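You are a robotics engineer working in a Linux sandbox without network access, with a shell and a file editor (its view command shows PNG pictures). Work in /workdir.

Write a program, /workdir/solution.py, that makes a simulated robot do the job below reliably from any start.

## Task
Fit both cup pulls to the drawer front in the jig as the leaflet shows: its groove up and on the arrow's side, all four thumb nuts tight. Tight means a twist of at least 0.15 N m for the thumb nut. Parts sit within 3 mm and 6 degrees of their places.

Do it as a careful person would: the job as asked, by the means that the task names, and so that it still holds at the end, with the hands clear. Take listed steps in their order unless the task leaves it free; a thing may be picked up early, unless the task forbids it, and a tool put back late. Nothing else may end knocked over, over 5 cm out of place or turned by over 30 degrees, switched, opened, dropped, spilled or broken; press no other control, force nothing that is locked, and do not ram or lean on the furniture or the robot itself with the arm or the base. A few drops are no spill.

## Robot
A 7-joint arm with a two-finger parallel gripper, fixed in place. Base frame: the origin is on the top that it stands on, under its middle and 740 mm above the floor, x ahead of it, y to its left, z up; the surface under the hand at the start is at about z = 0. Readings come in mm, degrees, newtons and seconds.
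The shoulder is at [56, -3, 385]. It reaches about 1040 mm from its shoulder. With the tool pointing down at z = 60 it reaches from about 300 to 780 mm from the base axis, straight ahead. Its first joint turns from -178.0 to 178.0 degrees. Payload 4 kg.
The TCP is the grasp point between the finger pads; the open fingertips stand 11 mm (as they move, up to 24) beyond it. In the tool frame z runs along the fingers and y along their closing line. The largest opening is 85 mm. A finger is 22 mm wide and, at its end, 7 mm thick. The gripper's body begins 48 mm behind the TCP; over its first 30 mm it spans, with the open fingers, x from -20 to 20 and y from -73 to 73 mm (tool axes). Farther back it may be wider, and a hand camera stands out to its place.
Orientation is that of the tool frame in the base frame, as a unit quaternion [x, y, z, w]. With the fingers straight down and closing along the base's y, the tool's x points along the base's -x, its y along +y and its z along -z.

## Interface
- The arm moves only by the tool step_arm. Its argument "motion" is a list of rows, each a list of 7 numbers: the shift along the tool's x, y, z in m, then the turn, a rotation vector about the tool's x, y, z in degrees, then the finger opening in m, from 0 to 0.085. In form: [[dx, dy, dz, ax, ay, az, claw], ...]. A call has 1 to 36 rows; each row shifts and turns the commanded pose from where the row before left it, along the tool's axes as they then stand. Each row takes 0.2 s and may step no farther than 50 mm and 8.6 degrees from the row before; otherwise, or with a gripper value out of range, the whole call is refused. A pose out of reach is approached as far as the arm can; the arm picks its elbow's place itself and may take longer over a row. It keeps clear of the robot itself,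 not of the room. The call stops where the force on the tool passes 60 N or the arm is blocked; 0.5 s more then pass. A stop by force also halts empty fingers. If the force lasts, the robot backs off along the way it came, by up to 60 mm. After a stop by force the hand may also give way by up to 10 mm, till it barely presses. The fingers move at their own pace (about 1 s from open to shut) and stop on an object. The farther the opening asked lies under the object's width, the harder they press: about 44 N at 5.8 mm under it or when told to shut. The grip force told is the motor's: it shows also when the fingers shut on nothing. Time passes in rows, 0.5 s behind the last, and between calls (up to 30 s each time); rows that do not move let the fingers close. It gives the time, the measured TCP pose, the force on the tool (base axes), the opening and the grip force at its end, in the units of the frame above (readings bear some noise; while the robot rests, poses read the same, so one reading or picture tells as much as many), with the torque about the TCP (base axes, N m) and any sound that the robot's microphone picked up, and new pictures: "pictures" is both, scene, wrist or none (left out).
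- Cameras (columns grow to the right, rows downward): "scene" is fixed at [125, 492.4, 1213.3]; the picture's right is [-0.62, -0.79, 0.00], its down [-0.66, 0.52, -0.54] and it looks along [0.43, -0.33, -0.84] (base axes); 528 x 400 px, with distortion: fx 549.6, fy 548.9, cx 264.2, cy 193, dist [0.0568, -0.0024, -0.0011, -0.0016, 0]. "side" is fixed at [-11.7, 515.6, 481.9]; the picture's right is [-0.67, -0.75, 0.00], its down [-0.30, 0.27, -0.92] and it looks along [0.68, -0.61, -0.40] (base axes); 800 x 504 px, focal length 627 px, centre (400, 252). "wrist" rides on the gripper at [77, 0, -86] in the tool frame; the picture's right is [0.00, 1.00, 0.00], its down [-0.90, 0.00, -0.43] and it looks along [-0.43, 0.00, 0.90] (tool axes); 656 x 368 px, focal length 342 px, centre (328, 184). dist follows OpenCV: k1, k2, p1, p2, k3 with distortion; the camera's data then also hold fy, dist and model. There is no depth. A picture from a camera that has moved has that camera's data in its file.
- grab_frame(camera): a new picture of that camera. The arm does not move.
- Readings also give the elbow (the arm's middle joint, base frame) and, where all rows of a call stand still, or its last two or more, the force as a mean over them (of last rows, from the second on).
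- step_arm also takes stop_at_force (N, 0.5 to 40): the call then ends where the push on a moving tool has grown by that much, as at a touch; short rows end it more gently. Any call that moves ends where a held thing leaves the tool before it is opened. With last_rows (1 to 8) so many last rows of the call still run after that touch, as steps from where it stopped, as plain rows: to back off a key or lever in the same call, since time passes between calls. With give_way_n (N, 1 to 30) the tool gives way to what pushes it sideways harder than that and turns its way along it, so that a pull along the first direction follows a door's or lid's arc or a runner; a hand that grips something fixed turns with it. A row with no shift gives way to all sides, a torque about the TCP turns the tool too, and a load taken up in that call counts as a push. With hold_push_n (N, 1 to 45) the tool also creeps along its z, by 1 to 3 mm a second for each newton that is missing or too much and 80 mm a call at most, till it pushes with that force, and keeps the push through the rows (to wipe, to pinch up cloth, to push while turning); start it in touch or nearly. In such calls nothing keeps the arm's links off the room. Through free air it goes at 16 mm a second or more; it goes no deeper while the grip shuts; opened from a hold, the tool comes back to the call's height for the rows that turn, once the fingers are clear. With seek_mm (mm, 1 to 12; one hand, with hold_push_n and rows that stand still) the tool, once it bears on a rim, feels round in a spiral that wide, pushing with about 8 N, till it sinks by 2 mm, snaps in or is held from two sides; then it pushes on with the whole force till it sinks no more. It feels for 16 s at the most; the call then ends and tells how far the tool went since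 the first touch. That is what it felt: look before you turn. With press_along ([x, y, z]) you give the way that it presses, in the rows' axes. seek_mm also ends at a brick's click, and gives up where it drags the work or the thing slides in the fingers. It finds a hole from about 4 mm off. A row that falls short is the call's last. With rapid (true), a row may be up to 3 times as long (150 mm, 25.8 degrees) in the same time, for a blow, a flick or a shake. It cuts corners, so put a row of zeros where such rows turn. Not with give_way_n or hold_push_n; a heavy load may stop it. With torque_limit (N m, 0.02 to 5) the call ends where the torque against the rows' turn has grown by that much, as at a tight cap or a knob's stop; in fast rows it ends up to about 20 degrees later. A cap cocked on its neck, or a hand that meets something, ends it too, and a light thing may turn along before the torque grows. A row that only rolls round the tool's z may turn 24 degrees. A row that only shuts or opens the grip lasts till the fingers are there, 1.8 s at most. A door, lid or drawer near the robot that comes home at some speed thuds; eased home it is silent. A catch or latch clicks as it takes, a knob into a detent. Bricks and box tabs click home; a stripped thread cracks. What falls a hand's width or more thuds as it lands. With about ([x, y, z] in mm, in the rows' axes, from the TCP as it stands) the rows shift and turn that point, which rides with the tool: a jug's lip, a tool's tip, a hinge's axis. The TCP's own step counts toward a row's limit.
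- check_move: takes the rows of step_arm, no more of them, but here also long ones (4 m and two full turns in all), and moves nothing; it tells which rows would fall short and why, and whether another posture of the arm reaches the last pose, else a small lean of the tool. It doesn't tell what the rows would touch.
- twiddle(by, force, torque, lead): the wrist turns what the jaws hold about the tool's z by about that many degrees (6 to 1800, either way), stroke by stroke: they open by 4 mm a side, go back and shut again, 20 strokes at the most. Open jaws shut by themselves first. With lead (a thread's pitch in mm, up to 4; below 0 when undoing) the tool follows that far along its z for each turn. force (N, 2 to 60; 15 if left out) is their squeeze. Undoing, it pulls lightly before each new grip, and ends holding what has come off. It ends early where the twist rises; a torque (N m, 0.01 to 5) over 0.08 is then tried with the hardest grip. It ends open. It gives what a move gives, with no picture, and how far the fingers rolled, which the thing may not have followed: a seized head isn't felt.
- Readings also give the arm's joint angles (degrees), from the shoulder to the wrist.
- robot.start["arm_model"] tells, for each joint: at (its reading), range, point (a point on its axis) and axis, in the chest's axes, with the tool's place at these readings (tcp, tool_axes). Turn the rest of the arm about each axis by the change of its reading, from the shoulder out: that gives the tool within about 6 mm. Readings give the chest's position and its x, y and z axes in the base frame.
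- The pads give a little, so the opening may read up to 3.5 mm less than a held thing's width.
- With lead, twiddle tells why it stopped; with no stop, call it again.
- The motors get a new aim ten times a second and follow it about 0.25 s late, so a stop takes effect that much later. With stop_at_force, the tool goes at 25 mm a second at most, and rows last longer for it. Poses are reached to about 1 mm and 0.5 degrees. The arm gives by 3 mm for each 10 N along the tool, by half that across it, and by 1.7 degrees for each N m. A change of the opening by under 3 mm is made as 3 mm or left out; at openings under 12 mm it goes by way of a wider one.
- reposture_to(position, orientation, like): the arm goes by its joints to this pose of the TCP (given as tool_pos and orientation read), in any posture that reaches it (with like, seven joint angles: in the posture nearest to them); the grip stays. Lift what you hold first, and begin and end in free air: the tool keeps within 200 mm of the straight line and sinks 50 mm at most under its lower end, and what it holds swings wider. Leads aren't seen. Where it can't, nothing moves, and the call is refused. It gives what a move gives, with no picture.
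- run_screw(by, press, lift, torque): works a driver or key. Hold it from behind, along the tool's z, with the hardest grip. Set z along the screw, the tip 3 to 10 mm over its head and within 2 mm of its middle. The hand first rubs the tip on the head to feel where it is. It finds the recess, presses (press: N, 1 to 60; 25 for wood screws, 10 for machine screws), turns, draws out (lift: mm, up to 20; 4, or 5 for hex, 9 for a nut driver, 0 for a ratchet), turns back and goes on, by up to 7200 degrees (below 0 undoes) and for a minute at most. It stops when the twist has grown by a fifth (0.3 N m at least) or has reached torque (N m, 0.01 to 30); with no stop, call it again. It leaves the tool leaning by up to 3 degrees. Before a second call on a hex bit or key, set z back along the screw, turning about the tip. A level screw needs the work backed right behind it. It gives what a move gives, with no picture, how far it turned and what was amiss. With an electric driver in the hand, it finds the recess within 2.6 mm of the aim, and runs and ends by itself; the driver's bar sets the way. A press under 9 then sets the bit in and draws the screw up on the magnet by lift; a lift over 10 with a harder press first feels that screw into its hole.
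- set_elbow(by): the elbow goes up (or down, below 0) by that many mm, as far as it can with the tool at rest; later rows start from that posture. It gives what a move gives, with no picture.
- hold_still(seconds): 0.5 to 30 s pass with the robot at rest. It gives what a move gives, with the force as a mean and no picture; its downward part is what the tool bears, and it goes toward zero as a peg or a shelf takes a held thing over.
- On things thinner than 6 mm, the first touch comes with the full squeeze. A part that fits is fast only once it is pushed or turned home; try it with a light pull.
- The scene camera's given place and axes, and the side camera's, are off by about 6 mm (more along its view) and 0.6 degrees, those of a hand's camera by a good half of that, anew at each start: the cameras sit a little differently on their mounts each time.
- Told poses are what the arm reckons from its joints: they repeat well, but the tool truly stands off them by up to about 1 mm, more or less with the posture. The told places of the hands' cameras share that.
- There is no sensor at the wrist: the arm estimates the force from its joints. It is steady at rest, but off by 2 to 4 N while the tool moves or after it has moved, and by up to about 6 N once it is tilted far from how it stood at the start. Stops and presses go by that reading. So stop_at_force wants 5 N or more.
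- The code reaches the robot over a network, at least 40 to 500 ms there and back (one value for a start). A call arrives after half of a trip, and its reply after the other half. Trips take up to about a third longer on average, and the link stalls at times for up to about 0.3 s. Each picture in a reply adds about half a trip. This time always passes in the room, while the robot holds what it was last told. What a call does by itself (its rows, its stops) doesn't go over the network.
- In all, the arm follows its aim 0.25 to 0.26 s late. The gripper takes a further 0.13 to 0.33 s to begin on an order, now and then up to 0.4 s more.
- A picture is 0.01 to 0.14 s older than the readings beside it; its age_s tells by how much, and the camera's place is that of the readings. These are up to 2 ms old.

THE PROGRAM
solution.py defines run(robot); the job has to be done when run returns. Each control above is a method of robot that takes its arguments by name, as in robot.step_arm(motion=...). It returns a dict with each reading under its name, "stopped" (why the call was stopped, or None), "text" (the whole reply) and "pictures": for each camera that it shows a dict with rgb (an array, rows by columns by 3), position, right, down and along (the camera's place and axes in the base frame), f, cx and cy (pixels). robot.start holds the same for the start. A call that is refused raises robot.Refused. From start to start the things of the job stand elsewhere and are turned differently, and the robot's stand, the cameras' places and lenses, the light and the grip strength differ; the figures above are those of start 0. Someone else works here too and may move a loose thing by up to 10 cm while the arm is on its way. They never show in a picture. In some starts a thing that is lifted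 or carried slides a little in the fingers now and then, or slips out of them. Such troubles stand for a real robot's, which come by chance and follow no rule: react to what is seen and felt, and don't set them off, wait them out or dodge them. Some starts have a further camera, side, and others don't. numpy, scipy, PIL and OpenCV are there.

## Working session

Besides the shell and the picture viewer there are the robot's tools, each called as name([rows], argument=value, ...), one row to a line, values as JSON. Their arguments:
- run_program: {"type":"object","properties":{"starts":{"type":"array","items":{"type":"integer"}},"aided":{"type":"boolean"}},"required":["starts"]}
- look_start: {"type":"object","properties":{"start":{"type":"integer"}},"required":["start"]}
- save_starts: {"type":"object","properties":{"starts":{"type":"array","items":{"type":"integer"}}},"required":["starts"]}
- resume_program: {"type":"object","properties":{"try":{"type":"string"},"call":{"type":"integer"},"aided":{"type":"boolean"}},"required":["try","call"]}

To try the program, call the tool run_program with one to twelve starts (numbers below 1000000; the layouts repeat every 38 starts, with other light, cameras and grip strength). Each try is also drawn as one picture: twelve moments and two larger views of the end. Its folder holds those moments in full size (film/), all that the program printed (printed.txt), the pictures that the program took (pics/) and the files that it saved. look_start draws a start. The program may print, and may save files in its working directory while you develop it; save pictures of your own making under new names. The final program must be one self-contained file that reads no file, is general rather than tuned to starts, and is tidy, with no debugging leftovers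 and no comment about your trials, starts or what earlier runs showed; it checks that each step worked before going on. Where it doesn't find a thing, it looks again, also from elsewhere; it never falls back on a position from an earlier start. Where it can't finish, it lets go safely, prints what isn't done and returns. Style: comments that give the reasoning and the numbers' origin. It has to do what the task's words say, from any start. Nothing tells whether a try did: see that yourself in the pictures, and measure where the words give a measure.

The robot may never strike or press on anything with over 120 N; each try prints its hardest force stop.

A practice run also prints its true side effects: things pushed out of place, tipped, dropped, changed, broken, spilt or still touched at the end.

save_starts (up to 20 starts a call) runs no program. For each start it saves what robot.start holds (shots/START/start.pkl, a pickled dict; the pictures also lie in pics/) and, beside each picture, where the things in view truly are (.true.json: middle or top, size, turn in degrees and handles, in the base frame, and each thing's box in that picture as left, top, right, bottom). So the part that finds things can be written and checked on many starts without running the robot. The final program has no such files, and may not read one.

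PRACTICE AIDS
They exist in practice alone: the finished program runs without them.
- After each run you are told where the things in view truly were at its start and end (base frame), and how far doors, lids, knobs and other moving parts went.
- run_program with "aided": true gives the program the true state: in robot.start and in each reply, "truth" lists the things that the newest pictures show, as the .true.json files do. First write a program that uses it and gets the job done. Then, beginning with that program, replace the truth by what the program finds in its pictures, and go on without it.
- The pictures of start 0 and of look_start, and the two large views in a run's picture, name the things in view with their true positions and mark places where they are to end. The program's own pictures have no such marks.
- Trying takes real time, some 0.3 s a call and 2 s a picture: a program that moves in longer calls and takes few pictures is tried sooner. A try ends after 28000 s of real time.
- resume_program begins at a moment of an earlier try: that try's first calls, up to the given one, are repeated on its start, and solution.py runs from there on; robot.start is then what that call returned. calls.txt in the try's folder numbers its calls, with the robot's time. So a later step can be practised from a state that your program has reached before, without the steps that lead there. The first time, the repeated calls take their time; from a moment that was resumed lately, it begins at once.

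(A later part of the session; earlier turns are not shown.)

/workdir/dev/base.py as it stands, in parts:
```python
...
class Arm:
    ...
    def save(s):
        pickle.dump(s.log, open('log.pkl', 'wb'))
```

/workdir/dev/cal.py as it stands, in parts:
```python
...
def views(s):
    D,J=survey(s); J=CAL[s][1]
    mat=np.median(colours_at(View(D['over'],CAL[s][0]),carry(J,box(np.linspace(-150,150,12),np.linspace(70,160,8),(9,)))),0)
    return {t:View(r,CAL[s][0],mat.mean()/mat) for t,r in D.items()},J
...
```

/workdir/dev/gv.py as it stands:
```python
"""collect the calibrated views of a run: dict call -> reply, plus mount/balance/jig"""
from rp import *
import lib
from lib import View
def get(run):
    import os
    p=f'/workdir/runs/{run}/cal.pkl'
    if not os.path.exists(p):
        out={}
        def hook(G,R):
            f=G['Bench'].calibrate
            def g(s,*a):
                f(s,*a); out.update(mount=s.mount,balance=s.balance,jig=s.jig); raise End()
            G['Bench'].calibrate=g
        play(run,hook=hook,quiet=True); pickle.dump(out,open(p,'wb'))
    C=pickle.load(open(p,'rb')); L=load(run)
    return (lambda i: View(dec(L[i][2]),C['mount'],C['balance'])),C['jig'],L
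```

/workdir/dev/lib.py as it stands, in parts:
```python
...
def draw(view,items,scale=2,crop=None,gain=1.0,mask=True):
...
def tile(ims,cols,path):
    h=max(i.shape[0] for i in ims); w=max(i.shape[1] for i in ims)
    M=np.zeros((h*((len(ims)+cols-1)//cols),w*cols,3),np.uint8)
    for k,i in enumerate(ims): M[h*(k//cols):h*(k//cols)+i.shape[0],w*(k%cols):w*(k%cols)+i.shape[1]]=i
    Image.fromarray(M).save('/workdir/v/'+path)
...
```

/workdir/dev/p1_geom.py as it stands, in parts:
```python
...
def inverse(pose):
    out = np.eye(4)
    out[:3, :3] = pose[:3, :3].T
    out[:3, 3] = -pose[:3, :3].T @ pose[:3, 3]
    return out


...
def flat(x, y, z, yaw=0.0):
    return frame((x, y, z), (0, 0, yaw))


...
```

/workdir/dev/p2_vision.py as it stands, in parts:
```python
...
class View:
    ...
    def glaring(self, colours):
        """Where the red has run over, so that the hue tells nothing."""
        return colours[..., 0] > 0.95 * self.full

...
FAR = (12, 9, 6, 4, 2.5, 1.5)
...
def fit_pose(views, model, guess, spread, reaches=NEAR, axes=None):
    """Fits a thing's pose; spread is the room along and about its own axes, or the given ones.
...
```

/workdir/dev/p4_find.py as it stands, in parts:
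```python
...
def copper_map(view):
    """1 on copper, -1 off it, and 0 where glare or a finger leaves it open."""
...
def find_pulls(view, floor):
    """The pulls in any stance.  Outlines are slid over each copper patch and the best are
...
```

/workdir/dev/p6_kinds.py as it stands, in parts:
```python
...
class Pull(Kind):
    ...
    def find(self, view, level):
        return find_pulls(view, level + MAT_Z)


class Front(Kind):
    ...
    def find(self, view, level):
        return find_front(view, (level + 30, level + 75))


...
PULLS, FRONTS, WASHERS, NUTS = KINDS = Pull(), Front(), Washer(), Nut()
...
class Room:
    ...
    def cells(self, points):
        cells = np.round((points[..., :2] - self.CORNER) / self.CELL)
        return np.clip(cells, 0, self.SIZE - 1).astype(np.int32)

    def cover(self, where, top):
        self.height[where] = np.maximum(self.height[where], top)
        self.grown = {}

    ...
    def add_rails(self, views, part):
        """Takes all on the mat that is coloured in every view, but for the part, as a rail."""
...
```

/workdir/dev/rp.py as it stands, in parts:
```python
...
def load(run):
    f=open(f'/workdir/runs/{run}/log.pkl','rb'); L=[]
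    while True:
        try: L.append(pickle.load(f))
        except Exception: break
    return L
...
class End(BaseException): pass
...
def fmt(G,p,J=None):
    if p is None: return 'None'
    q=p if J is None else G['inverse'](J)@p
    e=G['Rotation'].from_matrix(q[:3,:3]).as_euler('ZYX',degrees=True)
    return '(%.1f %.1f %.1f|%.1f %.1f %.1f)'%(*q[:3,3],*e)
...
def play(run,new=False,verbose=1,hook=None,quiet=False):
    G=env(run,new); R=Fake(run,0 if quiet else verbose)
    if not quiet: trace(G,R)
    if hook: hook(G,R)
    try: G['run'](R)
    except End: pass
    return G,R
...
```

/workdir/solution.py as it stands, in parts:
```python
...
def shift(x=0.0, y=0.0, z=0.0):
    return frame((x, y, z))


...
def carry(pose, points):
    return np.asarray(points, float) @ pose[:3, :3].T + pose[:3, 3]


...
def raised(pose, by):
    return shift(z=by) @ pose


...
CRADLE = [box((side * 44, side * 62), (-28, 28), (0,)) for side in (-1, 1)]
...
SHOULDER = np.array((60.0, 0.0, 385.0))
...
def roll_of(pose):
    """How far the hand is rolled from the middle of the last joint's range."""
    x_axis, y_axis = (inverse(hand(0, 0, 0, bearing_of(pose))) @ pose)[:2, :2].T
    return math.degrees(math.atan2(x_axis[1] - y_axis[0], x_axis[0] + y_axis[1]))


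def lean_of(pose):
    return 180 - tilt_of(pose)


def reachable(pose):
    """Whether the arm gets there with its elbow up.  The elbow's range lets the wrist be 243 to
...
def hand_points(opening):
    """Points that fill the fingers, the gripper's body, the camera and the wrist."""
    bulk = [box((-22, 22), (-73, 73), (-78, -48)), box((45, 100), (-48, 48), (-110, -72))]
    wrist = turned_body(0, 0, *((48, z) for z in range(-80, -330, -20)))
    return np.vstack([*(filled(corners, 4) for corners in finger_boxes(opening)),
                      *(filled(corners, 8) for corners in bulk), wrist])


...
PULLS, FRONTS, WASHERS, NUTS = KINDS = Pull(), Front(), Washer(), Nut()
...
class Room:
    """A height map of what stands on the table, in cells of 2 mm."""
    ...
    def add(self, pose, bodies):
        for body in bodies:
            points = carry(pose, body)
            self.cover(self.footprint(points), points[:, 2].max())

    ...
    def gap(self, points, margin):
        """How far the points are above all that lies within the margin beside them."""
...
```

View /workdir/v/a.png

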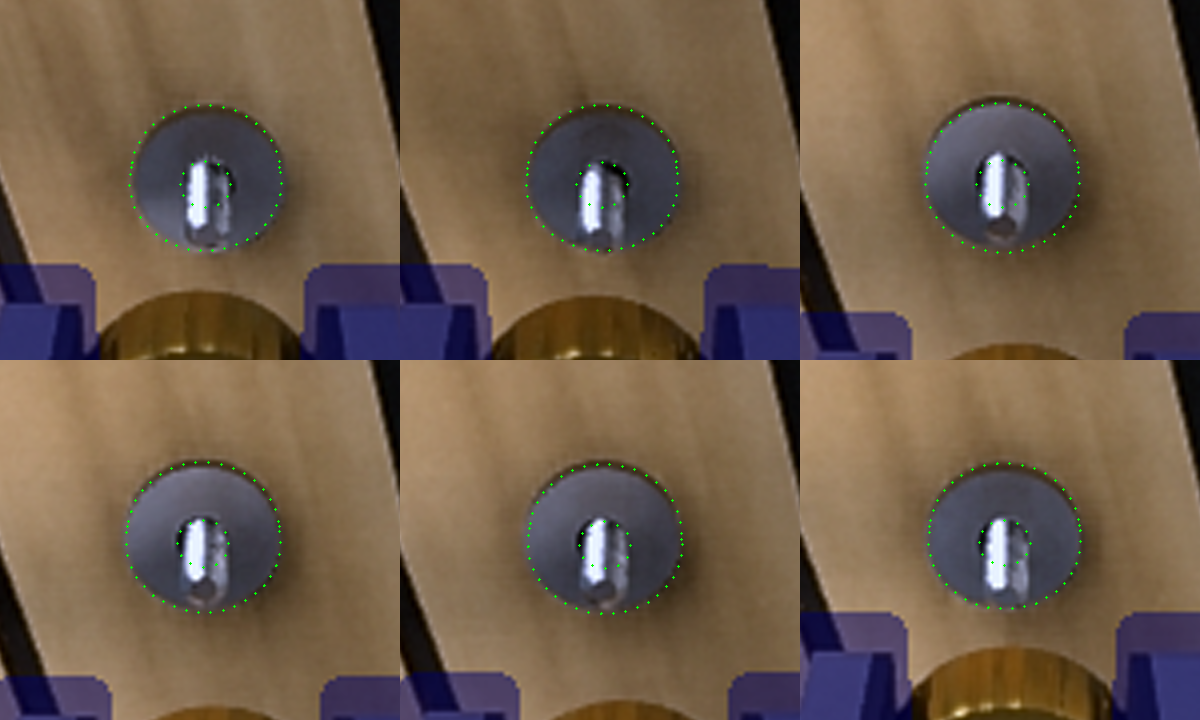

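```bash
cd /workdir/dev; cat > a2.py <<'EOF'
from rp import *
def hook(G,R):
    f=G['Disc'].fit
    def g(s,views,guess,spread,reaches=G['NEAR'],axes=None,sure=0.5):
        out=f(s,views,guess,spread,reaches,axes,sure)
        if sure==0.5:
            pose,share,count=G['fit_pose'](views,s.edges,guess,spread,reaches,axes)
            face=G['carry'](pose,G['circle'](0,0,0,0.33*s.width,G['ANY'])[:,:3])
            c=np.vstack([G['colours_at'](v,face) for v in views])
            print(R.i,s.name,len(views),'ok' if out is not None else 'NONE','share %.2f n %d'%(share,count),'colour %.2f'%(s.colour(c)|views[0].glaring(c)).mean(),np.round(np.median(G['hues'](c),1)*100),fmt(G,pose,guess))
        return out
    G['Disc'].fit=g
play(sys.argv[1],hook=hook,quiet=True)
EOF
(python a2.py 018_start10 > /tmp/a10.txt 2>&1 & python a2.py 018_start2 > /tmp/a2.txt 2>&1; wait); grep -v "^Setback" /tmp/a10.txt | awk '$0~/NONE/ || $0~/washer/' | cut -c1-130 | head -50;  echo; grep -B2 -A2 NONE /tmp/a2.txt | cut -c1-130 | head -40
```

```text
162 washer 2 ok share 0.83 n 90 colour 1.00 [ -3. -18.] (0.1 -0.1 0.2|0.1 0.1 -0.4)
163 washer 1 ok share 0.85 n 46 colour 1.00 [ -5. -20.] (-0.3 -0.0 0.0|-0.0 0.0 0.0)
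168 washer 1 ok share 0.97 n 29 colour 1.00 [ -6. -20.] (-0.0 0.0 0.8|0.0 -0.1 -0.0)
175 washer 2 ok share 0.94 n 78 colour 1.00 [ -1. -16.] (-1.0 0.1 1.1|0.0 0.5 0.0)
177 washer 2 ok share 0.82 n 89 colour 1.00 [ -2. -18.] (0.1 -0.3 1.0|-0.0 0.0 -1.3)
178 washer 1 ok share 0.89 n 48 colour 1.00 [ -5. -20.] (-0.2 0.1 0.0|0.0 0.0 -0.0)
183 washer 1 ok share 1.00 n 30 colour 1.00 [ -5. -21.] (0.0 0.0 -0.0|0.0 0.3 -0.0)
193 washer 2 ok share 0.89 n 68 colour 1.00 [ -1. -16.] (0.3 -0.2 0.9|-0.0 0.2 0.1)
195 washer 2 ok share 0.88 n 95 colour 1.00 [ -3. -19.] (0.2 -0.4 1.6|0.1 0.0 -2.5)
196 washer 1 ok share 0.91 n 49 colour 1.00 [ -4. -21.] (0.0 0.1 -0.0|-0.0 -0.0 -0.0)
207 washer 2 ok share 0.90 n 97 colour 1.00 [ -2. -17.] (0.6 -0.8 2.6|0.1 -0.1 -1.4)
208 washer 1 ok share 0.93 n 50 colour 1.00 [ -4. -20.] (0.4 0.2 -0.0|0.1 -0.0 -0.0)
213 washer 1 ok share 0.93 n 28 colour 1.00 [ -5. -22.] (-0.0 0.0 -0.0|0.0 -0.5 0.0)
221 washer 2 ok share 0.91 n 71 colour 1.00 [ -1. -17.] (-0.2 0.1 1.6|-0.0 0.5 0.1)
223 washer 2 ok share 0.86 n 93 colour 1.00 [ -2. -18.] (0.2 -0.5 1.2|0.1 0.1 -1.3)
224 washer 1 ok share 0.89 n 48 colour 1.00 [ -4. -20.] (0.1 0.1 0.0|-0.1 0.0 0.0)
229 washer 1 ok share 0.97 n 30 colour 1.00 [ -5. -21.] (0.1 0.0 -1.6|-0.0 1.1 0.0)
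236 washer 2 ok share 0.84 n 63 colour 1.00 [ -1. -17.] (0.4 -0.1 0.5|-0.1 0.1 -0.1)
244 washer 1 ok share 1.00 n 37 colour 1.00 [ -1. -16.] (-0.5 -0.1 0.0|0.0 0.0 0.0)
274 washer 1 ok share 0.94 n 34 colour 1.00 [ -1. -18.] (-0.4 0.0 0.0|0.0 0.0 0.0)
297 thumb nut 1 NONE share 0.00 n 0 colour 0.00 [ -9. -14.] (-0.0 0.0 0.0|-0.0 0.0 0.0)
309 washer 1 NONE share 0.28 n 10 colour 0.67 [  4. -13.] (-1.0 -1.1 0.0|0.0 -0.0 -0.0)
321 washer 1 NONE share 0.40 n 17 colour 1.00 [  1. -16.] (3.6 -0.4 -0.0|-0.0 -0.0 0.0)
336 washer 1 NONE share 0.28 n 10 colour 0.39 [21. 33.] (0.1 -0.8 -0.0|-0.0 0.0 -0.0)
351 washer 1 ok share 0.68 n 30 colour 1.00 [  2. -15.] (4.7 1.0 -0.0|-0.0 -0.0 -0.0)
372 washer 1 ok share 1.00 n 36 colour 1.00 [ -2. -17.] (-1.6 0.7 0.0|-0.0 0.0 0.0)
```

```bash
cd /workdir/dev; cat /workdir/runs/018_start2/printed.txt | head; python rp.py 018_start2 > /tmp/r2.txt 2>&1; grep -n -B7 -A7 "Setback" /tmp/r2.txt | cut -c1-170; tail -25 /tmp/r2.txt | cut -c1-170
```

```text
Setback: the seat of the pull at +75 mm along the jig isn't where it was.
Setback: the seat of the pull at +75 mm along the jig isn't where it was.
Setback: the seat of the pull at +75 mm along the jig isn't where it was.
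Setback: the seat of the pull at +75 mm along the jig isn't where it was.
Setback: the seat of the pull at +75 mm along the jig isn't where it was.
Setback: the seat of the pull at +75 mm along the jig isn't where it was.
Setback: the washer at -43 mm along the jig isn't seen to sit right.
Done.
1-#9 jig (649.8 -40.1 -0.4|0.0 0.0 0.0) mount (-2.4 -2.3 4.0|0.2 0.4 0.0) [0.9 0.9 1.2]
2-  pull [[265, -51, 38], [266, 64, 38]]
3-  drawer front [[0, -103, 34]]
4-  washer [[-236, -15, 18], [-296, -15, 19], [-295, -70, 20], [-236, -71, 19], [-107, -278, 9]]
5-  thumb nut [[-291, 112, 31], [-232, 98, 28], [-292, 54, 28], [-234, 55, 24]]
6-#15 measure pull (914.8 -90.2 37.7|-0.1 0.0 -0.0) true [915. -90.  41.] y-180.0 t0
7-#19  took lean 30 roll -6 w 41.6 cost 0 off (-0.5 -0.0 0.6|0.0 0.0 0.0)
8:Setback: the seat of the pull at +75 mm along the jig isn't where it was.
9-   #24 step_arm {'stop_at_force': 6.0} [910.9 -90.6  43.3] w 41.6 F [ 0.4  0.2 -0.8]  stopped in row 8: touch
10-#31 measure pull (915.1 -90.4 37.8|-0.3 0.0 -0.0) true [916. -90.  41.] y-180.0 t0
11-#35  took lean 30 roll -6 w 42.0 cost 0 off (-0.3 -0.0 0.7|0.0 0.0 0.0)
12:Setback: the seat of the pull at +75 mm along the jig isn't where it was.
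13-   #40 step_arm {'stop_at_force': 6.0} [910.6 -90.5  46.1] w 42.0 F [-2.1  2.2 -1.3]  stopped in row 8: touch
14-#47 measure pull (914.9 -90.3 39.6|-0.5 0.0 -0.0) true [916. -90.  43.] y180.0 t1
15-#51  took lean 30 roll -5 w 42.0 cost 0 off (0.1 0.0 0.9|0.0 0.0 0.0)
16:Setback: the seat of the pull at +75 mm along the jig isn't where it was.
17-#55  SLID (0.0 -0.1 1.0|-0.2 -0.5 0.3)
18-   #56 step_arm {'stop_at_force': 6.0} [910.5 -89.8  45.4] w 42.0 F [-2.9  0.1  1.3]  stopped in row 8: touch
19-#63 measure pull (915.3 -90.0 37.5|-0.4 0.0 -0.0) true [915. -90.  41.] y180.0 t0
20-#67  took lean 30 roll -5 w 41.6 cost 0 off (0.0 0.0 0.4|0.0 0.0 0.0)
21:Setback: the seat of the pull at +75 mm along the jig isn't where it was.
22-   #72 step_arm {'stop_at_force': 6.0} [911.3 -90.8  46. ] w 41.6 F [-4.4  2.4  0.1]  stopped in row 9: touch
23-#79 measure pull (915.1 -90.5 39.4|-0.6 -0.0 -0.0) true [916. -90.  43.] y180.0 t1
24-#83  took lean 30 roll -5 w 42.0 cost 0 off (-1.0 -0.0 0.3|0.0 0.0 0.0)
25:Setback: the seat of the pull at +75 mm along the jig isn't where it was.
26-#95 measure pull (915.1 -90.8 37.5|0.1 0.0 -0.0) true [915. -91.  41.] y180.0 t0
27-#99  took lean 30 roll -6 w 41.6 cost 0 off (-0.5 -0.0 0.3|0.0 0.0 0.0)
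28-#101  SLID (-0.2 -0.1 -1.1|-0.1 -0.9 0.1)
29:Setback: the seat of the pull at +75 mm along the jig isn't where it was.
30-   #104 step_arm {'stop_at_force': 6.0} [911.4 -91.   45. ] w 41.6 F [-3.1  2.  -1.1]  stopped in row 8: touch
31-#111 measure pull (915.1 -90.7 39.6|-0.3 -0.0 -0.0) true [916. -91.  43.] y180.0 t1
32-#115  took lean 30 roll -6 w 42.0 cost 0 off (-0.8 0.0 -0.4|0.0 0.0 0.0)
33-#117  SLID (-1.9 -0.1 0.7|-0.1 -0.9 0.2)
34-#117  seat (-0.0 -0.1 -0.0|-0.0 0.0 0.0)
35-   #122 step_arm {'stop_at_force': 6.0} [721.  -40.5  62.6] w 42.0 F [-1.9  1.5  1. ]  stopped in row 6: touch
36-#122  in (0.3 -0.4 1.2|-0.0 -0.4 0.0)
--
62-#200 measure washer (354.7 -54.8 19.5|-0.0 -0.0 0.0) true [355. -55.  19.] y-180.0 t0
63-#204  took lean 0 roll -10 w 18.0 cost 0 off (-0.4 0.0 0.0|0.0 0.0 0.0)
64-#206  seat (1.5 -0.1 0.0|-0.0 -0.0 -0.0)
65-   #211 step_arm {'stop_at_force': 6.0} [607.9 -46.7 106.5] w 18.0 F [-2.2 -0.3 -3. ]  stopped in row 6: touch
66-   #212 step_arm {'hold_push_n': 6.0, 'seek_mm': 3} [607.3 -46.6  94.7] w 18.0 F [ 0.7 -1.4 -0.3]  stopped in row 3: it sank and bears again, or is held from two sides
67-#212  in (0.9 -0.5 3.5|-0.4 -0.1 -0.1)
68-#217  inspect (1.0 -0.3 3.1|0.0 -0.0 -0.0) true [608. -46.  72.] y180.0 t0
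69:Setback: the washer at -43 mm along the jig isn't seen to sit right.
70-#222 measure washer (608.0 -46.3 73.5|0.1 -0.0 -0.0) true [608. -46.  72.] y180.0 t0
71-#226  took lean 0 roll -5 w 18.0 cost 15 off (0.0 -0.0 -0.9|0.0 0.0 0.0)
72-#228  seat (1.6 -0.0 0.0|-0.0 -0.0 -0.0)
73-#233  in (1.7 -0.2 4.8|0.1 0.4 0.1)
74-#238  inspect (1.1 -0.2 1.1|0.0 -0.0 -0.0) true [608. -46.  72.] y177.0 t0
75-#239 measure washer None 
76-#241 measure washer (354.8 -110.0 20.1|0.2 0.0 -0.0) true [ 355. -110.   19.] y-180.0 t0
#325  seat (0.4 -1.4 0.0|-0.0 -0.0 -0.0)
   #330 step_arm {'stop_at_force': 6.0} [607.4 -47.  104.7] w 22.0 F [-0.7 -0.4 -0.5]  stopped in row 8: touch
#330  in (0.4 -1.0 5.0|-0.2 0.1 -0.2)
#335  inspect (0.3 -0.6 5.9|0.0 -0.0 -0.0) true [607. -47.  85.] y-180.0 t0
   #338 twiddle {'by': 900.0, 'lead': 0.8, 'torque': 0.25} [606.6 -46.1 102.9] w 32.5 F [-1.  -0.2 -0.6] 900.0 
   #340 twiddle {'by': 900.0, 'lead': 0.8, 'torque': 0.25} [606.7 -46.1 102.3] w 32.5 F [ 0.  -1.8 -2.1] 900.0 
   #342 twiddle {'by': 900.0, 'lead': 0.8, 'torque': 0.25} [606.8 -46.1 101.3] w 32.5 F [-1.2  1.  -3. ] 360.0 the twist at the wrist rose to the torque asked for
#347  inspect (0.0 -0.0 0.5|-0.0 -0.0 -0.0) true [607. -47.  80.] y156.0 t0
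#349 measure thumb nut (354.7 75.0 22.0|0.1 0.0 0.0) true [355.  75.  16.] y180.0 t0
#353  took lean 0 roll -1 w 21.2 cost 0 off (0.4 -0.0 -0.2|0.0 0.0 0.0)
#355  seat (-1.3 -1.1 -0.0|-0.0 -0.0 -0.0)
   #358 step_arm {'stop_at_force': 6.0} [543.1 -47.  105.6] w 21.2 F [ 1.7  1.7 -1.9]  stopped in row 8: touch
#358  in (-0.1 -0.8 5.8|-0.0 -0.0 0.1)
#363  inspect (-0.2 -0.5 6.1|0.1 -0.0 -0.0) true [543. -47.  85.] y165.0 t0
   #366 twiddle {'by': 900.0, 'lead': 0.8, 'torque': 0.25} [542.1 -47.7 102.7] w 32.8 F [ 0.4 -0.9 -1.5] 900.0 
   #368 twiddle {'by': 900.0, 'lead': 0.8, 'torque': 0.25} [542.6 -46.3 100.4] w 32.5 F [-1.9 -0.5 -2.6] 900.0 
   #370 twiddle {'by': 900.0, 'lead': 0.8, 'torque': 0.25} [542.8 -46.6  99.9] w 33.2 F [ 0.4 -2.2 -1.8] 370.0 the twist at the wrist rose to the torque asked for
#375  inspect (-0.2 -0.1 0.8|0.0 -0.0 -0.0) true [543. -46.  80.] y143.0 t0
   #378 twiddle {'by': 814.6055589231868, 'lead': 0.8, 'torque': 0.25} [756.6 -45.7 100.4] w 33.2 F [-0.8  0.6 -1.6] 13.0 the twist at the wrist rose to the torque asked 
#383  inspect (-1.3 -0.3 -0.9|-0.2 -0.0 -0.0) true [756. -46.  80.] y100.0 t0
   #386 twiddle {'by': 720.0, 'lead': 0.8, 'torque': 0.25} [691.4 -47.4  97.8] w 32.5 F [-0.4  0.  -0.4] 2.0 the twist at the wrist rose to the torque asked for
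#391  inspect (-1.9 -0.2 -1.0|-0.2 -0.0 -0.0) true [692. -46.  80.] y0.0 t0
   #394 twiddle {'by': 900.0, 'lead': 0.8, 'torque': 0.25} [606.2 -46.9 100.6] w 33.2 F [-0.1  1.2 -1.9] 16.0 the twist at the wrist rose to the torque asked for
#399  inspect (-0.4 -0.2 0.7|-0.1 -0.0 -0.0) true [607. -47.  80.] y158.0 t0
Done.
```

```bash
cd /workdir/dev; cut -c1-170 /tmp/r31.txt | head -75
```

```text
#9 jig (649.5 -40.1 0.2|-0.1 0.0 0.0) mount (0.9 3.4 -8.0|-0.2 0.3 0.5) [0.9 1.  1.2]
  pull [[265, -50, 38], [251, 43, 24]]
  drawer front [[0, -104, 34]]
  washer [[-236, -16, 17], [-295, -71, 20], [-235, -70, 20], [-295, -15, 20]]
  thumb nut [[-296, 101, 28], [-233, 112, 29], [-292, 54, 27], [-234, 55, 23]]
#15 measure pull (914.6 -90.5 38.7|0.1 -0.0 -0.0) true [915. -90.  41.] y180.0 t0
#17 measure pull (900.7 2.7 26.9|-77.3 2.2 28.4) true [900.   2.  32.] y103.0 t28
#21  took lean 39 roll -12 w 68.4 cost 50 off (0.2 0.0 0.0|0.0 0.0 0.0)
#23  SLID (0.9 0.1 1.6|0.0 -4.8 -0.1)
#23  seat (-0.6 -0.4 0.0|0.0 -0.0 0.0)
   #28 step_arm {'stop_at_force': 6.0} [723.9 -43.3  79.5] w 68.4 F [ 0.9 -0.9  4.4]  stopped in row 5: touch
#28  in (-0.7 -0.3 1.6|-0.0 0.2 -0.1)
#34  inspect (-0.1 1.7 0.3|-1.9 -0.0 0.0) true [724. -39.  59.] y179.0 t2
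#35 measure pull None 
Setback: no loose pull can be found and taken.
#54 measure pull (914.5 -90.4 38.1|-0.0 -0.0 -0.0) true [915. -90.  41.] y-180.0 t0
#58  took lean 30 roll -6 w 42.2 cost 0 off (0.5 0.0 0.3|0.0 0.0 0.0)
#60  SLID (-0.4 0.0 -0.7|-0.0 -1.5 0.1)
#60  seat (0.0 -0.1 -0.0|-0.1 -0.0 0.0)
   #62 step_arm {'stop_at_force': 6.0} [571.8 -40.3  62. ] w 42.2 F [-1.8 -0.5  0.9]  stopped in row 5: touch
   #63 step_arm {'hold_push_n': 6.0, 'seek_mm': 3} [569.9 -40.7  59.6] w 42.2 F [ 0.  -1.6  2. ]  stopped in row 3: it sank and bears again, or is held from two sides
#63  in (-1.4 -0.7 -0.6|0.5 0.3 0.2)
#68  inspect (-0.2 -0.8 0.5|0.0 -0.0 -0.0) true [574. -40.  57.] y-180.0 t0
#70 measure drawer front (649.5 -143.2 35.5|-0.1 0.0 -0.0) true [ 650. -143.   27.] y-180.0 t0
#74  took lean 0 roll -14 w 58.1 cost 0 off (0.4 0.0 0.6|0.0 0.0 0.0)
#76  seat (-0.3 0.4 -0.0|0.7 -0.0 -0.0)
   #81 step_arm {'stop_at_force': 6.0} [650.3 -39.4 106.3] w 58.1 F [-1.8 -0.8  1.1]  stopped in row 5: touch
   #82 step_arm {'hold_push_n': 6.0, 'seek_mm': 3} [649.2 -39.4  93.9] w 58.1 F [ 1.3 -0.1  1.7]  stopped in row 3: it sank and bears again, or is held from two sides
#82  in (-0.6 0.7 20.3|1.3 -1.9 -0.4)
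#87  inspect (-1.6 0.9 20.8|1.4 -6.9 -0.8) true [649. -39.  82.] y-179.0 t7
Setback: the drawer front at +0 mm along the jig isn't seen to sit right.
#97 measure drawer front (647.9 -39.3 90.5|1.3 -6.8 -1.1) true [649. -39.  82.] y-179.0 t7
#101  took lean 7 roll -5 w 58.1 cost 0 off (-0.5 0.0 -0.1|0.0 0.0 0.0)
#103  seat (-0.3 0.4 -0.0|0.7 -0.0 -0.0)
   #108 step_arm {'stop_at_force': 6.0} [649.4 -39.6  94.6] w 58.1 F [ 0.4 -0.5  1.2]  stopped in row 11: touch
   #109 step_arm {'hold_push_n': 6.0, 'seek_mm': 3} [650.1 -40.4  78.3] w 58.1 F [-1.8 -1.3  2.5]  stopped in row 3: it sank and bears again, or is held from two sides
#109  in (0.8 -0.2 3.9|0.5 3.0 0.8)
#114  inspect (1.1 0.1 4.0|0.7 -0.0 -0.0) true [650. -40.  66.] y-179.0 t2
Setback: the drawer front at +0 mm along the jig isn't seen to sit right.
#124 measure drawer front (650.5 -39.9 73.4|0.6 -0.0 0.0) true [650. -40.  66.] y-179.0 t2
#128  took lean 0 roll -5 w 58.1 cost 0 off (-0.1 0.0 0.8|0.0 0.0 0.0)
#130  seat (-0.3 0.4 -0.0|0.7 -0.0 -0.0)
   #132 step_arm {'stop_at_force': 6.0} [649.4 -39.7  77. ] w 58.1 F [ 2.4 -0.6  2.5]  stopped in row 19: touch
   #133 step_arm {'hold_push_n': 6.0, 'seek_mm': 3} [649.  -40.9  73.9] w 58.5 F [ 0.7 -0.5  2.8]  stopped in row 3: it sank and bears again, or is held from two sides
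#133  in (-0.5 -0.9 0.5|1.8 0.3 -1.0)
#138  inspect (-0.9 -1.0 1.4|1.1 -0.0 -0.0) true [649. -41.  63.] y-179.0 t0
#140 measure washer (410.0 -51.8 7.5|0.0 0.0 0.0) true [415. -55.  19.] y-180.0 t0
#142 measure washer (414.6 -110.3 20.9|-0.0 -0.0 -0.0) true [ 415. -110.   19.] y-180.0 t0
#146  took lean 0 roll -2 w 17.1 cost 15 off (0.7 0.0 -0.2|0.0 0.0 0.0)
Setback: the seat of the washer at +107 mm along the jig isn't where it was.
   #150 step_arm {'stop_at_force': 6.0} [ 416.2 -110.7   40.8] w 16.7 F [1.  0.2 1.8]  stopped in row 9: touch
#157 measure washer (414.4 -55.3 20.0|0.1 0.0 -0.0) true [415. -55.  19.] y-180.0 t0
#161  took lean 0 roll -9 w 17.9 cost 0 off (-0.0 0.0 -0.0|0.0 0.0 0.0)
#163  seat (0.3 0.2 0.0|0.1 -0.0 -0.0)
#165  in (0.2 0.8 4.3|0.2 -0.2 0.1)
#170  inspect (0.5 0.2 1.1|0.1 -0.0 -0.0) true [758. -46.  72.] y180.0 t0
#172 measure washer (415.4 -111.3 20.4|-0.0 -0.0 -0.0) true [ 416. -111.   19.] y-175.0 t0
#176  took lean 0 roll -18 w 17.9 cost 0 off (0.4 -0.0 0.1|0.0 0.0 0.0)
#178  seat (0.5 -0.4 0.0|0.1 -0.0 -0.0)
#181  in (0.6 -0.5 3.8|-15.0 -0.1 0.1)
#186  inspect (0.3 -0.5 1.8|0.1 -0.0 -0.0) true [693. -46.  72.] y172.0 t0
#188 measure washer (354.6 -110.2 20.4|-0.1 0.0 -0.0) true [ 355. -110.   19.] y-180.0 t0
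#192  took lean 0 roll -6 w 16.7 cost 15 off (0.5 0.0 -0.2|0.0 0.0 0.0)
#194  seat (0.4 -1.7 0.0|0.1 -0.0 -0.0)
#199  in (0.6 -1.4 4.9|-0.2 -0.2 -0.1)
#204  inspect (0.3 -2.0 1.0|-0.1 -0.0 -0.0) true [607. -48.  72.] y-155.0 t0
#206 measure washer (354.7 -55.1 20.6|-0.1 -0.0 0.0) true [355. -55.  19.] y-180.0 t0
#210  took lean 0 roll 4 w 17.1 cost 15 off (0.1 -0.0 -0.3|0.0 0.0 0.0)
#212  seat (0.5 -2.0 0.0|0.1 -0.0 -0.0)
#217  in (0.8 -1.9 4.0|-0.0 -0.2 0.1)
#222  inspect (1.1 -1.7 0.9|-0.0 -0.0 -0.0) true [544. -47.  72.] y-157.0 t0
#224 measure thumb nut (414.9 14.7 22.8|0.1 -0.0 0.0) true [415.  15.  16.] y-180.0 t0
#228  took lean 0 roll 2 w 22.0 cost 0 off (0.1 0.0 -0.4|0.0 0.0 0.0)
#230  seat (0.2 0.3 0.0|0.1 -0.0 -0.0)
   #235 step_arm {'stop_at_force': 6.0} [757.1 -45.9 106.8] w 22.0 F [-0.7 -0.6  2.6]  stopped in row 8: touch
```

```bash
cd /workdir/dev; cat > a3.py <<'EOF'
import gv,lib
from lib import *
V,jig,L=gv.get('018_start31')
ims=[]
v=V(35); ps=find_pulls(v,9); print([p[:3,3] for p in ps])
g=flat(914.6,-90.5,38,0)
print(fit_pose([v],pull_edges,g,(4,4,0,0,0,5),FAR[1:])[1:],cover(v,copper_map(v),g))
ims.append(draw(v,[(p,pull_edges) for p in ps],1))
c=copper_map(v); ims.append(np.uint8(np.dstack([c*127+128]*3)))
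v=V(139);w=WASHERS.find(v,0); print([p[:3,3] for p in w]); ims.append(draw(v,[(p,washer_edges) for p in w],3,(150,100,368,222),2))
v=V(140);w=WASHERS.find(v,0); print([p[:3,3] for p in w]); ims.append(draw(v,[(p,washer_edges) for p in w],3,(290,100,508,222),2))
tile(ims,2,'a.png')
EOF
python a3.py
```

```text
[array([724.34, -38.52,  54.  ])]
(np.float64(1.0), np.int64(18)) (-41.35416030883789, np.float32(6041.0), array([0, 0]))
[array([413.55, -54.65,  18.14]), array([ 354.36, -110.41,   20.4 ]), array([354.55, -55.34,  20.69]), array([ 414.36, -110.43,   20.32])]
[array([353.64, -55.41,  19.29]), array([ 354.29, -110.23,   20.42]), array([ 414.34, -110.23,   20.4 ]), array([414.2 , -55.42,  19.66])]
```

View /workdir/v/a.png

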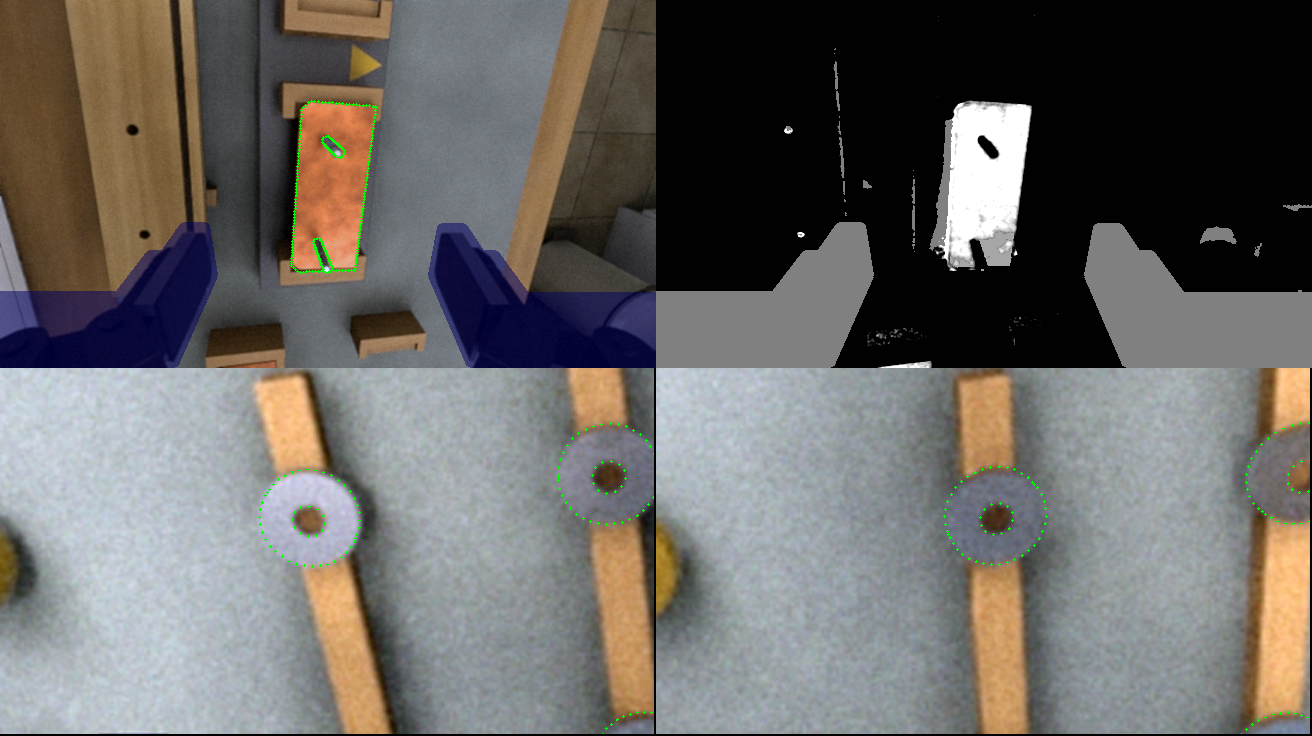

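```bash
cd /workdir/dev; cat > a4.py <<'EOF'
from rp import *
def hook(G,R):
    f=G['Job'].choose_grip
    def g(s,kind,pose,views,place):
        b=s.bench
        print(R.i,'loose',[fmt(G,p) for p in b.loose[kind]],'\n rests',[fmt(G,p) for p in b.rests])
        out=f(s,kind,pose,views,place)
        print(' way',None if out is None else (out[1].cost,fmt(G,out[2]),out[3]))
        pickle.dump((b.jig,b.rests,{k.name:v for k,v in b.loose.items()},pose),open('/tmp/st_%s_%d.pkl'%(sys.argv[1],R.i),'wb'))
        room=b.room(without=pose); room.add_rails(views,G['carry'](pose,kind.points))
        im=np.uint8(np.clip(room.height*4,0,255))[200:400,330:530]
        Image.fromarray(cv2.resize(im,None,fx=3,fy=3,interpolation=0)).save('/workdir/v/m_%s_%d.png'%(sys.argv[1][4:],R.i))
        if R.i>=int(sys.argv[2]): raise End()
        return out
    G['Job'].choose_grip=g
play(sys.argv[1],hook=hook,quiet=True)
EOF
python a4.py 018_start31 54 & python a4.py 018_start0 31 > /tmp/o.txt; wait; cat /tmp/o.txt; cd ../v; python -c "
from PIL import Image; import numpy as np
Image.fromarray(np.hstack([np.array(Image.open(f)) for f in ('m_start31_15.png','m_start0_31.png')])).save('a.png')"
```

```text
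15 loose ['(914.6 -90.5 38.7|0.1 -0.0 -0.0)', '(901.1 1.4 30.2|-77.8 2.9 28.5)'] 
 rests ['(914.6 24.7 38.2|-0.1 0.0 -0.0)', '(914.5 -90.3 38.2|-0.0 0.0 0.0)']
 way None
17 loose ['(914.5 -90.5 38.0|0.2 -0.7 0.2)', '(900.7 2.7 26.9|-77.3 2.2 28.4)'] 
 rests ['(914.6 24.7 38.2|-0.1 0.0 -0.0)', '(914.5 -90.3 38.2|-0.0 0.0 0.0)']
 way (50, '(724.5 -40.2 54.1|-0.1 0.0 0.0)', True)
Setback: no loose pull can be found and taken.
54 loose ['(914.5 -90.4 38.1|-0.0 -0.0 -0.0)'] 
 rests ['(914.6 24.7 38.2|-0.1 0.0 -0.0)', '(914.5 -90.3 38.2|-0.0 0.0 0.0)']
 way (0, '(574.5 -40.0 54.3|-0.1 0.0 0.0)', True)
15 loose ['(941.3 -77.4 26.0|77.4 -0.1 45.1)', '(915.7 24.9 38.5|-0.2 -0.0 0.0)'] 
 rests ['(915.2 -90.4 38.0|-0.2 0.0 0.0)', '(915.6 24.6 38.0|-0.2 -0.0 -0.0)']
 way (0, '(725.6 -40.8 54.0|-0.2 -0.0 -0.0)', True)
31 loose ['(941.2 -77.4 27.3|77.6 -1.7 45.7)'] 
 rests ['(915.2 -90.4 38.0|-0.2 0.0 0.0)', '(915.6 24.6 38.0|-0.2 -0.0 -0.0)']
 way None
```

View /workdir/v/a.png

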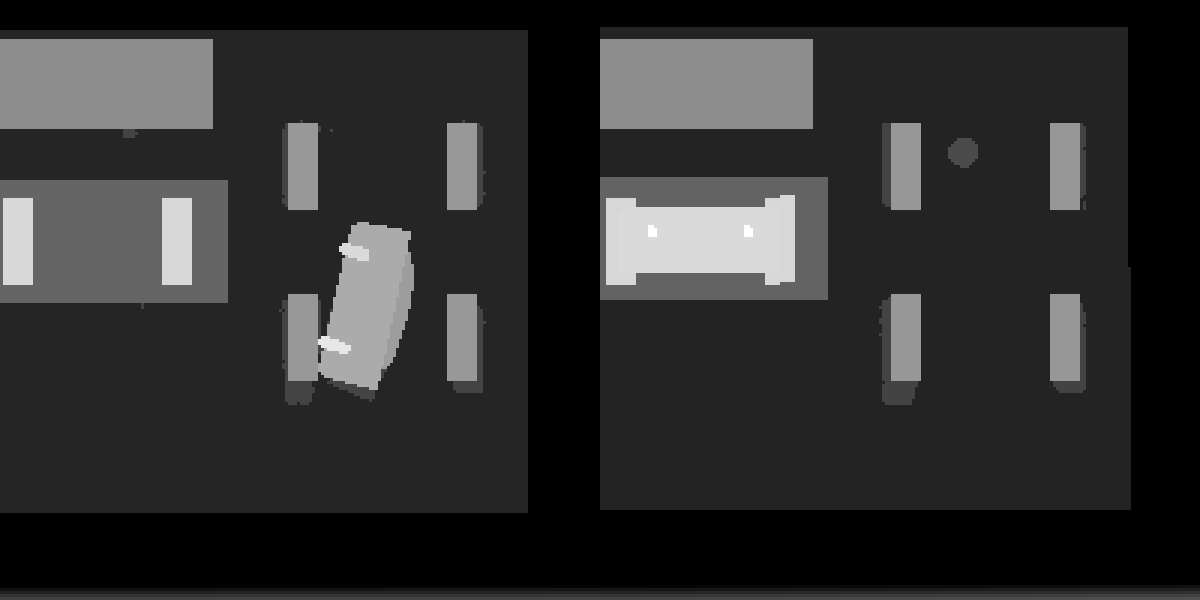

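```bash
cd /workdir/dev; diff <(cat p[0-9]*_*.py) <(python - <<'EOF'
print(open('/workdir/runs/018_start31/solution.py').read().split('\nimport pickle as _pickle')[0])
EOF
) | head; cat > a5.py <<'EOF'
from rp import *
def hook(G,R):
    f=G['Bench'].measure
    def g(s,kind,hint):
        print(R.i,'hint',fmt(G,hint),[fmt(G,p) for p in s.loose[kind]])
        if R.i>30: raise End()
        return f(s,kind,hint)
    G['Bench'].measure=g
play('018_start31',hook=hook,quiet=True)
EOF
python a5.py; cat > a6.py <<'EOF'
from lib import *
import pickle
jig,rests,loose,pose=pickle.load(open('/tmp/st_018_start0_31.pkl','rb'))
room=Room(jig)
for r in rests: room.add(r,CRADLE)
for g in PULLS.grips:
    tool=pose@g.pose
    if lean_of(tool)>52: continue
    way_in=[tool@shift(z=-g.back*s) for s in (0,.3,.6,1)]
    pts=np.vstack([carry(tool,hand_points(g.width)),*(carry(p,hand_points(g.opening)) for p in way_in)])
    if reachable(tool) or lean_of(tool)<30: print(g.width,g.cost,'lean %.0f roll %.0f'%(lean_of(tool),roll_of(tool)),tool[:3,2],[int(reachable(t)) for t in (tool,way_in[-1],raised(tool,70))],'gap %.1f'%room.gap(pts,2), 'span %.0f'%np.linalg.norm(carry(tool,(0,0,-310))-SHOULDER))
EOF
python a6.py | grep -v " 50 lean" | head -50
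```

```text
1550a1551,1552
> 
> 
13 hint (914.5 -90.4 38.2|-0.1 -0.0 0.0) ['(914.5 -90.4 38.2|-0.1 -0.0 0.0)', '(900.6 2.2 24.4|-77.3 4.4 26.3)']
15 hint (901.1 1.4 30.2|-77.8 2.9 28.5) ['(914.6 -90.5 38.7|0.1 -0.0 -0.0)', '(901.1 1.4 30.2|-77.8 2.9 28.5)']
34 hint (914.5 -90.5 38.0|0.2 -0.7 0.2) ['(914.5 -90.5 38.0|0.2 -0.7 0.2)']
69 40 lean 26 roll 7 [-0.42  0.12 -0.9 ] [0, 0, 0] gap -12.4 span 1038
69 40 lean 16 roll 7 [-0.26  0.09 -0.96] [0, 0, 0] gap -17.6 span 987
69 40 lean 6 roll 7 [-0.09  0.05 -0.99] [0, 0, 0] gap -16.0 span 933
69 40 lean 5 roll 7 [ 0.08  0.01 -1.  ] [0, 0, 0] gap -14.3 span 879
69 40 lean 14 roll 7 [ 0.25 -0.02 -0.97] [0, 0, 0] gap -14.1 span 825
69 40 lean 24 roll 8 [ 0.41 -0.06 -0.91] [0, 0, 0] gap -13.5 span 775
69 40 lean 44 roll 8 [ 0.69 -0.13 -0.72] [1, 1, 1] gap -12.5 span 692
69 40 lean 24 roll -172 [ 0.41 -0.06 -0.91] [0, 0, 0] gap -13.5 span 775
69 40 lean 14 roll -173 [ 0.25 -0.02 -0.97] [0, 0, 0] gap -14.1 span 825
69 40 lean 5 roll -173 [ 0.08  0.01 -1.  ] [0, 0, 0] gap -14.3 span 879
69 40 lean 6 roll -173 [-0.09  0.05 -0.99] [0, 0, 0] gap -16.0 span 933
69 40 lean 16 roll -173 [-0.26  0.09 -0.96] [0, 0, 0] gap -17.6 span 987
69 40 lean 26 roll -173 [-0.42  0.12 -0.9 ] [0, 0, 0] gap -12.4 span 1038
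```

```bash
cd /workdir/dev; python - <<'EOF'
from rp import *
L=load('018_start31')
for i in range(32,38):
    n,k,r=L[i]; print(i,n,len(k.get('motion',[])),np.array(r['tool_pos']),r['stopped'],np.array(r['joint angles']) if 'joint angles' in r else '', r['text'][:0])
print(L[35][2]['text'][:900])
print(np.array(L[35][1]['motion'])*[1000,1000,1000,1,1,1,1000])
EOF
cat > a6.py <<'EOF'
from lib import *
import pickle
jig,rests,loose,pose=pickle.load(open('/tmp/st_018_start0_31.pkl','rb'))
room=Room(jig)
for r in rests: room.add(r,CRADLE)
room.gap(np.zeros((1,3)),2)
for g in PULLS.grips:
    tool=pose@g.pose
    if lean_of(tool)>56 or not reachable(tool): continue
    way_in=[tool@shift(z=-g.back*s) for s in (0,.3,.6,1)]
    pts=np.vstack([carry(tool,hand_points(g.width)),*(carry(p,hand_points(g.opening)) for p in way_in)])
    c,r=room.cells(pts).T; d=pts[:,2]-room.grown[2][r,c]; w=pts[d.argmin()]
    print(g.width,g.cost,'lean %.0f'%lean_of(tool),'gap %.1f'%d.min(),w,carry(inverse(tool),w))
EOF
python a6.py
```

```text
32 step_arm 36 [722.9 -61.  141.4] None [-19.4  88.1 -99.4  25.3  85.6 101.9 175.3] 
33 step_arm 2 [723.3 -60.9 141.9] None [-19.4  88.1 -99.3  25.3  85.5 101.8 175.3] 
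34 step_arm 16 [723.1 -60.9 141.7] None [ -19.1   89.1 -105.    25.4   91.1  103.3  175.6] 
35 step_arm 16 [721.4 -61.1 141.4] None [ -19.1   90.  -108.9   26.2   94.9  104.4  175.6] 
36 step_arm 16 [721.5 -61.3 141.9] None [ -19.5   90.  -108.7   27.5   94.9  104.2  175.3] 
37 step_arm 16 [720.9 -61.  141.9] None [ -19.6   90.  -108.7   27.8   94.8  104.3  175.6] 
time: 111.0
tool_pos: [721.4, -61.1, 141.4]
orientation: [-0.034, 0.993, 0.099, -0.062]
contact_force: [0.1, -0.9, 1.4]
torque: [0.05, -0.21, 0.03]
grip_width: 85.1
gripper_force: 0.0
joint angles: [-19.1, 90.0, -108.9, 26.2, 94.9, 104.4, 175.6]
elbow: [453.0, -151.1, 391.1]
out of reach, approached as far as the arm can: row 1 (row 1: joint 7 at its end (1 is at the shoulder); short by 13.0 mm and 7.0 degrees)
joints allow a turn about the tool's z of: [350.0, 0.0]
chest position: [-0.0, 0.0, 384.7]
chest axes: [[1.0, 0.0, 0.0], [0.0, 1.0, 0.0], [0.0, 0.0, 1.0]]
[[  7.8 -11.7  -1.9   1.    3.3  -6.6  85. ]
 [  9.2 -10.8  -1.2   1.    3.3  -6.6  85. ]
 [ 10.5  -9.6  -0.5   1.    3.3  -6.6  85. ]
 [ 11.5  -8.4   0.3   1.    3.3  -6.6  85. ]
 [ 12.4  -7.    1.1   1.    3.3  -6.6  85. ]
 [ 13.   -5.5   2.    1.    3.3  -6.6  85. ]
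 [ 13.4  -3.9   2.8   3.    1.6  -6.6  85. ]
 [ 13.7  -2.2   3.3   3.    1.6  -6.6  85. ]
 [ 13.7  -0.4   3.8   3.    1.6  -6.6  85. ]
 [ 13.6   1.4   4.1   3.    1.6  -6.6  85. ]
 [ 13.2   3.1   4.4   3.    1.6  -6.6  85. ]
 [ 12.6   4.9   4.5   3.    1.6  -6.6  85. ]
 [  0.    0.    0.    0.    0.   -0.   85. ]
 [  0.    0.    0.   -0.    0.   -0.   85. ]
 [  0.    0.    0.   -0.    0.   -0.   85. ]
 [  0.    0.    0.   -0.    0.   -0.   85. ]]
69 40 lean 44 gap -12.5 [ 958.66 -116.56   25.5 ] [ 3.67 34.5  16.27]
69 50 lean 44 gap -12.5 [ 958.66 -116.56   25.5 ] [ 3.67 34.5  16.27]
69 50 lean 44 gap -13.2 [ 957.96 -116.39   24.8 ] [-7.33 34.5  16.27]
```

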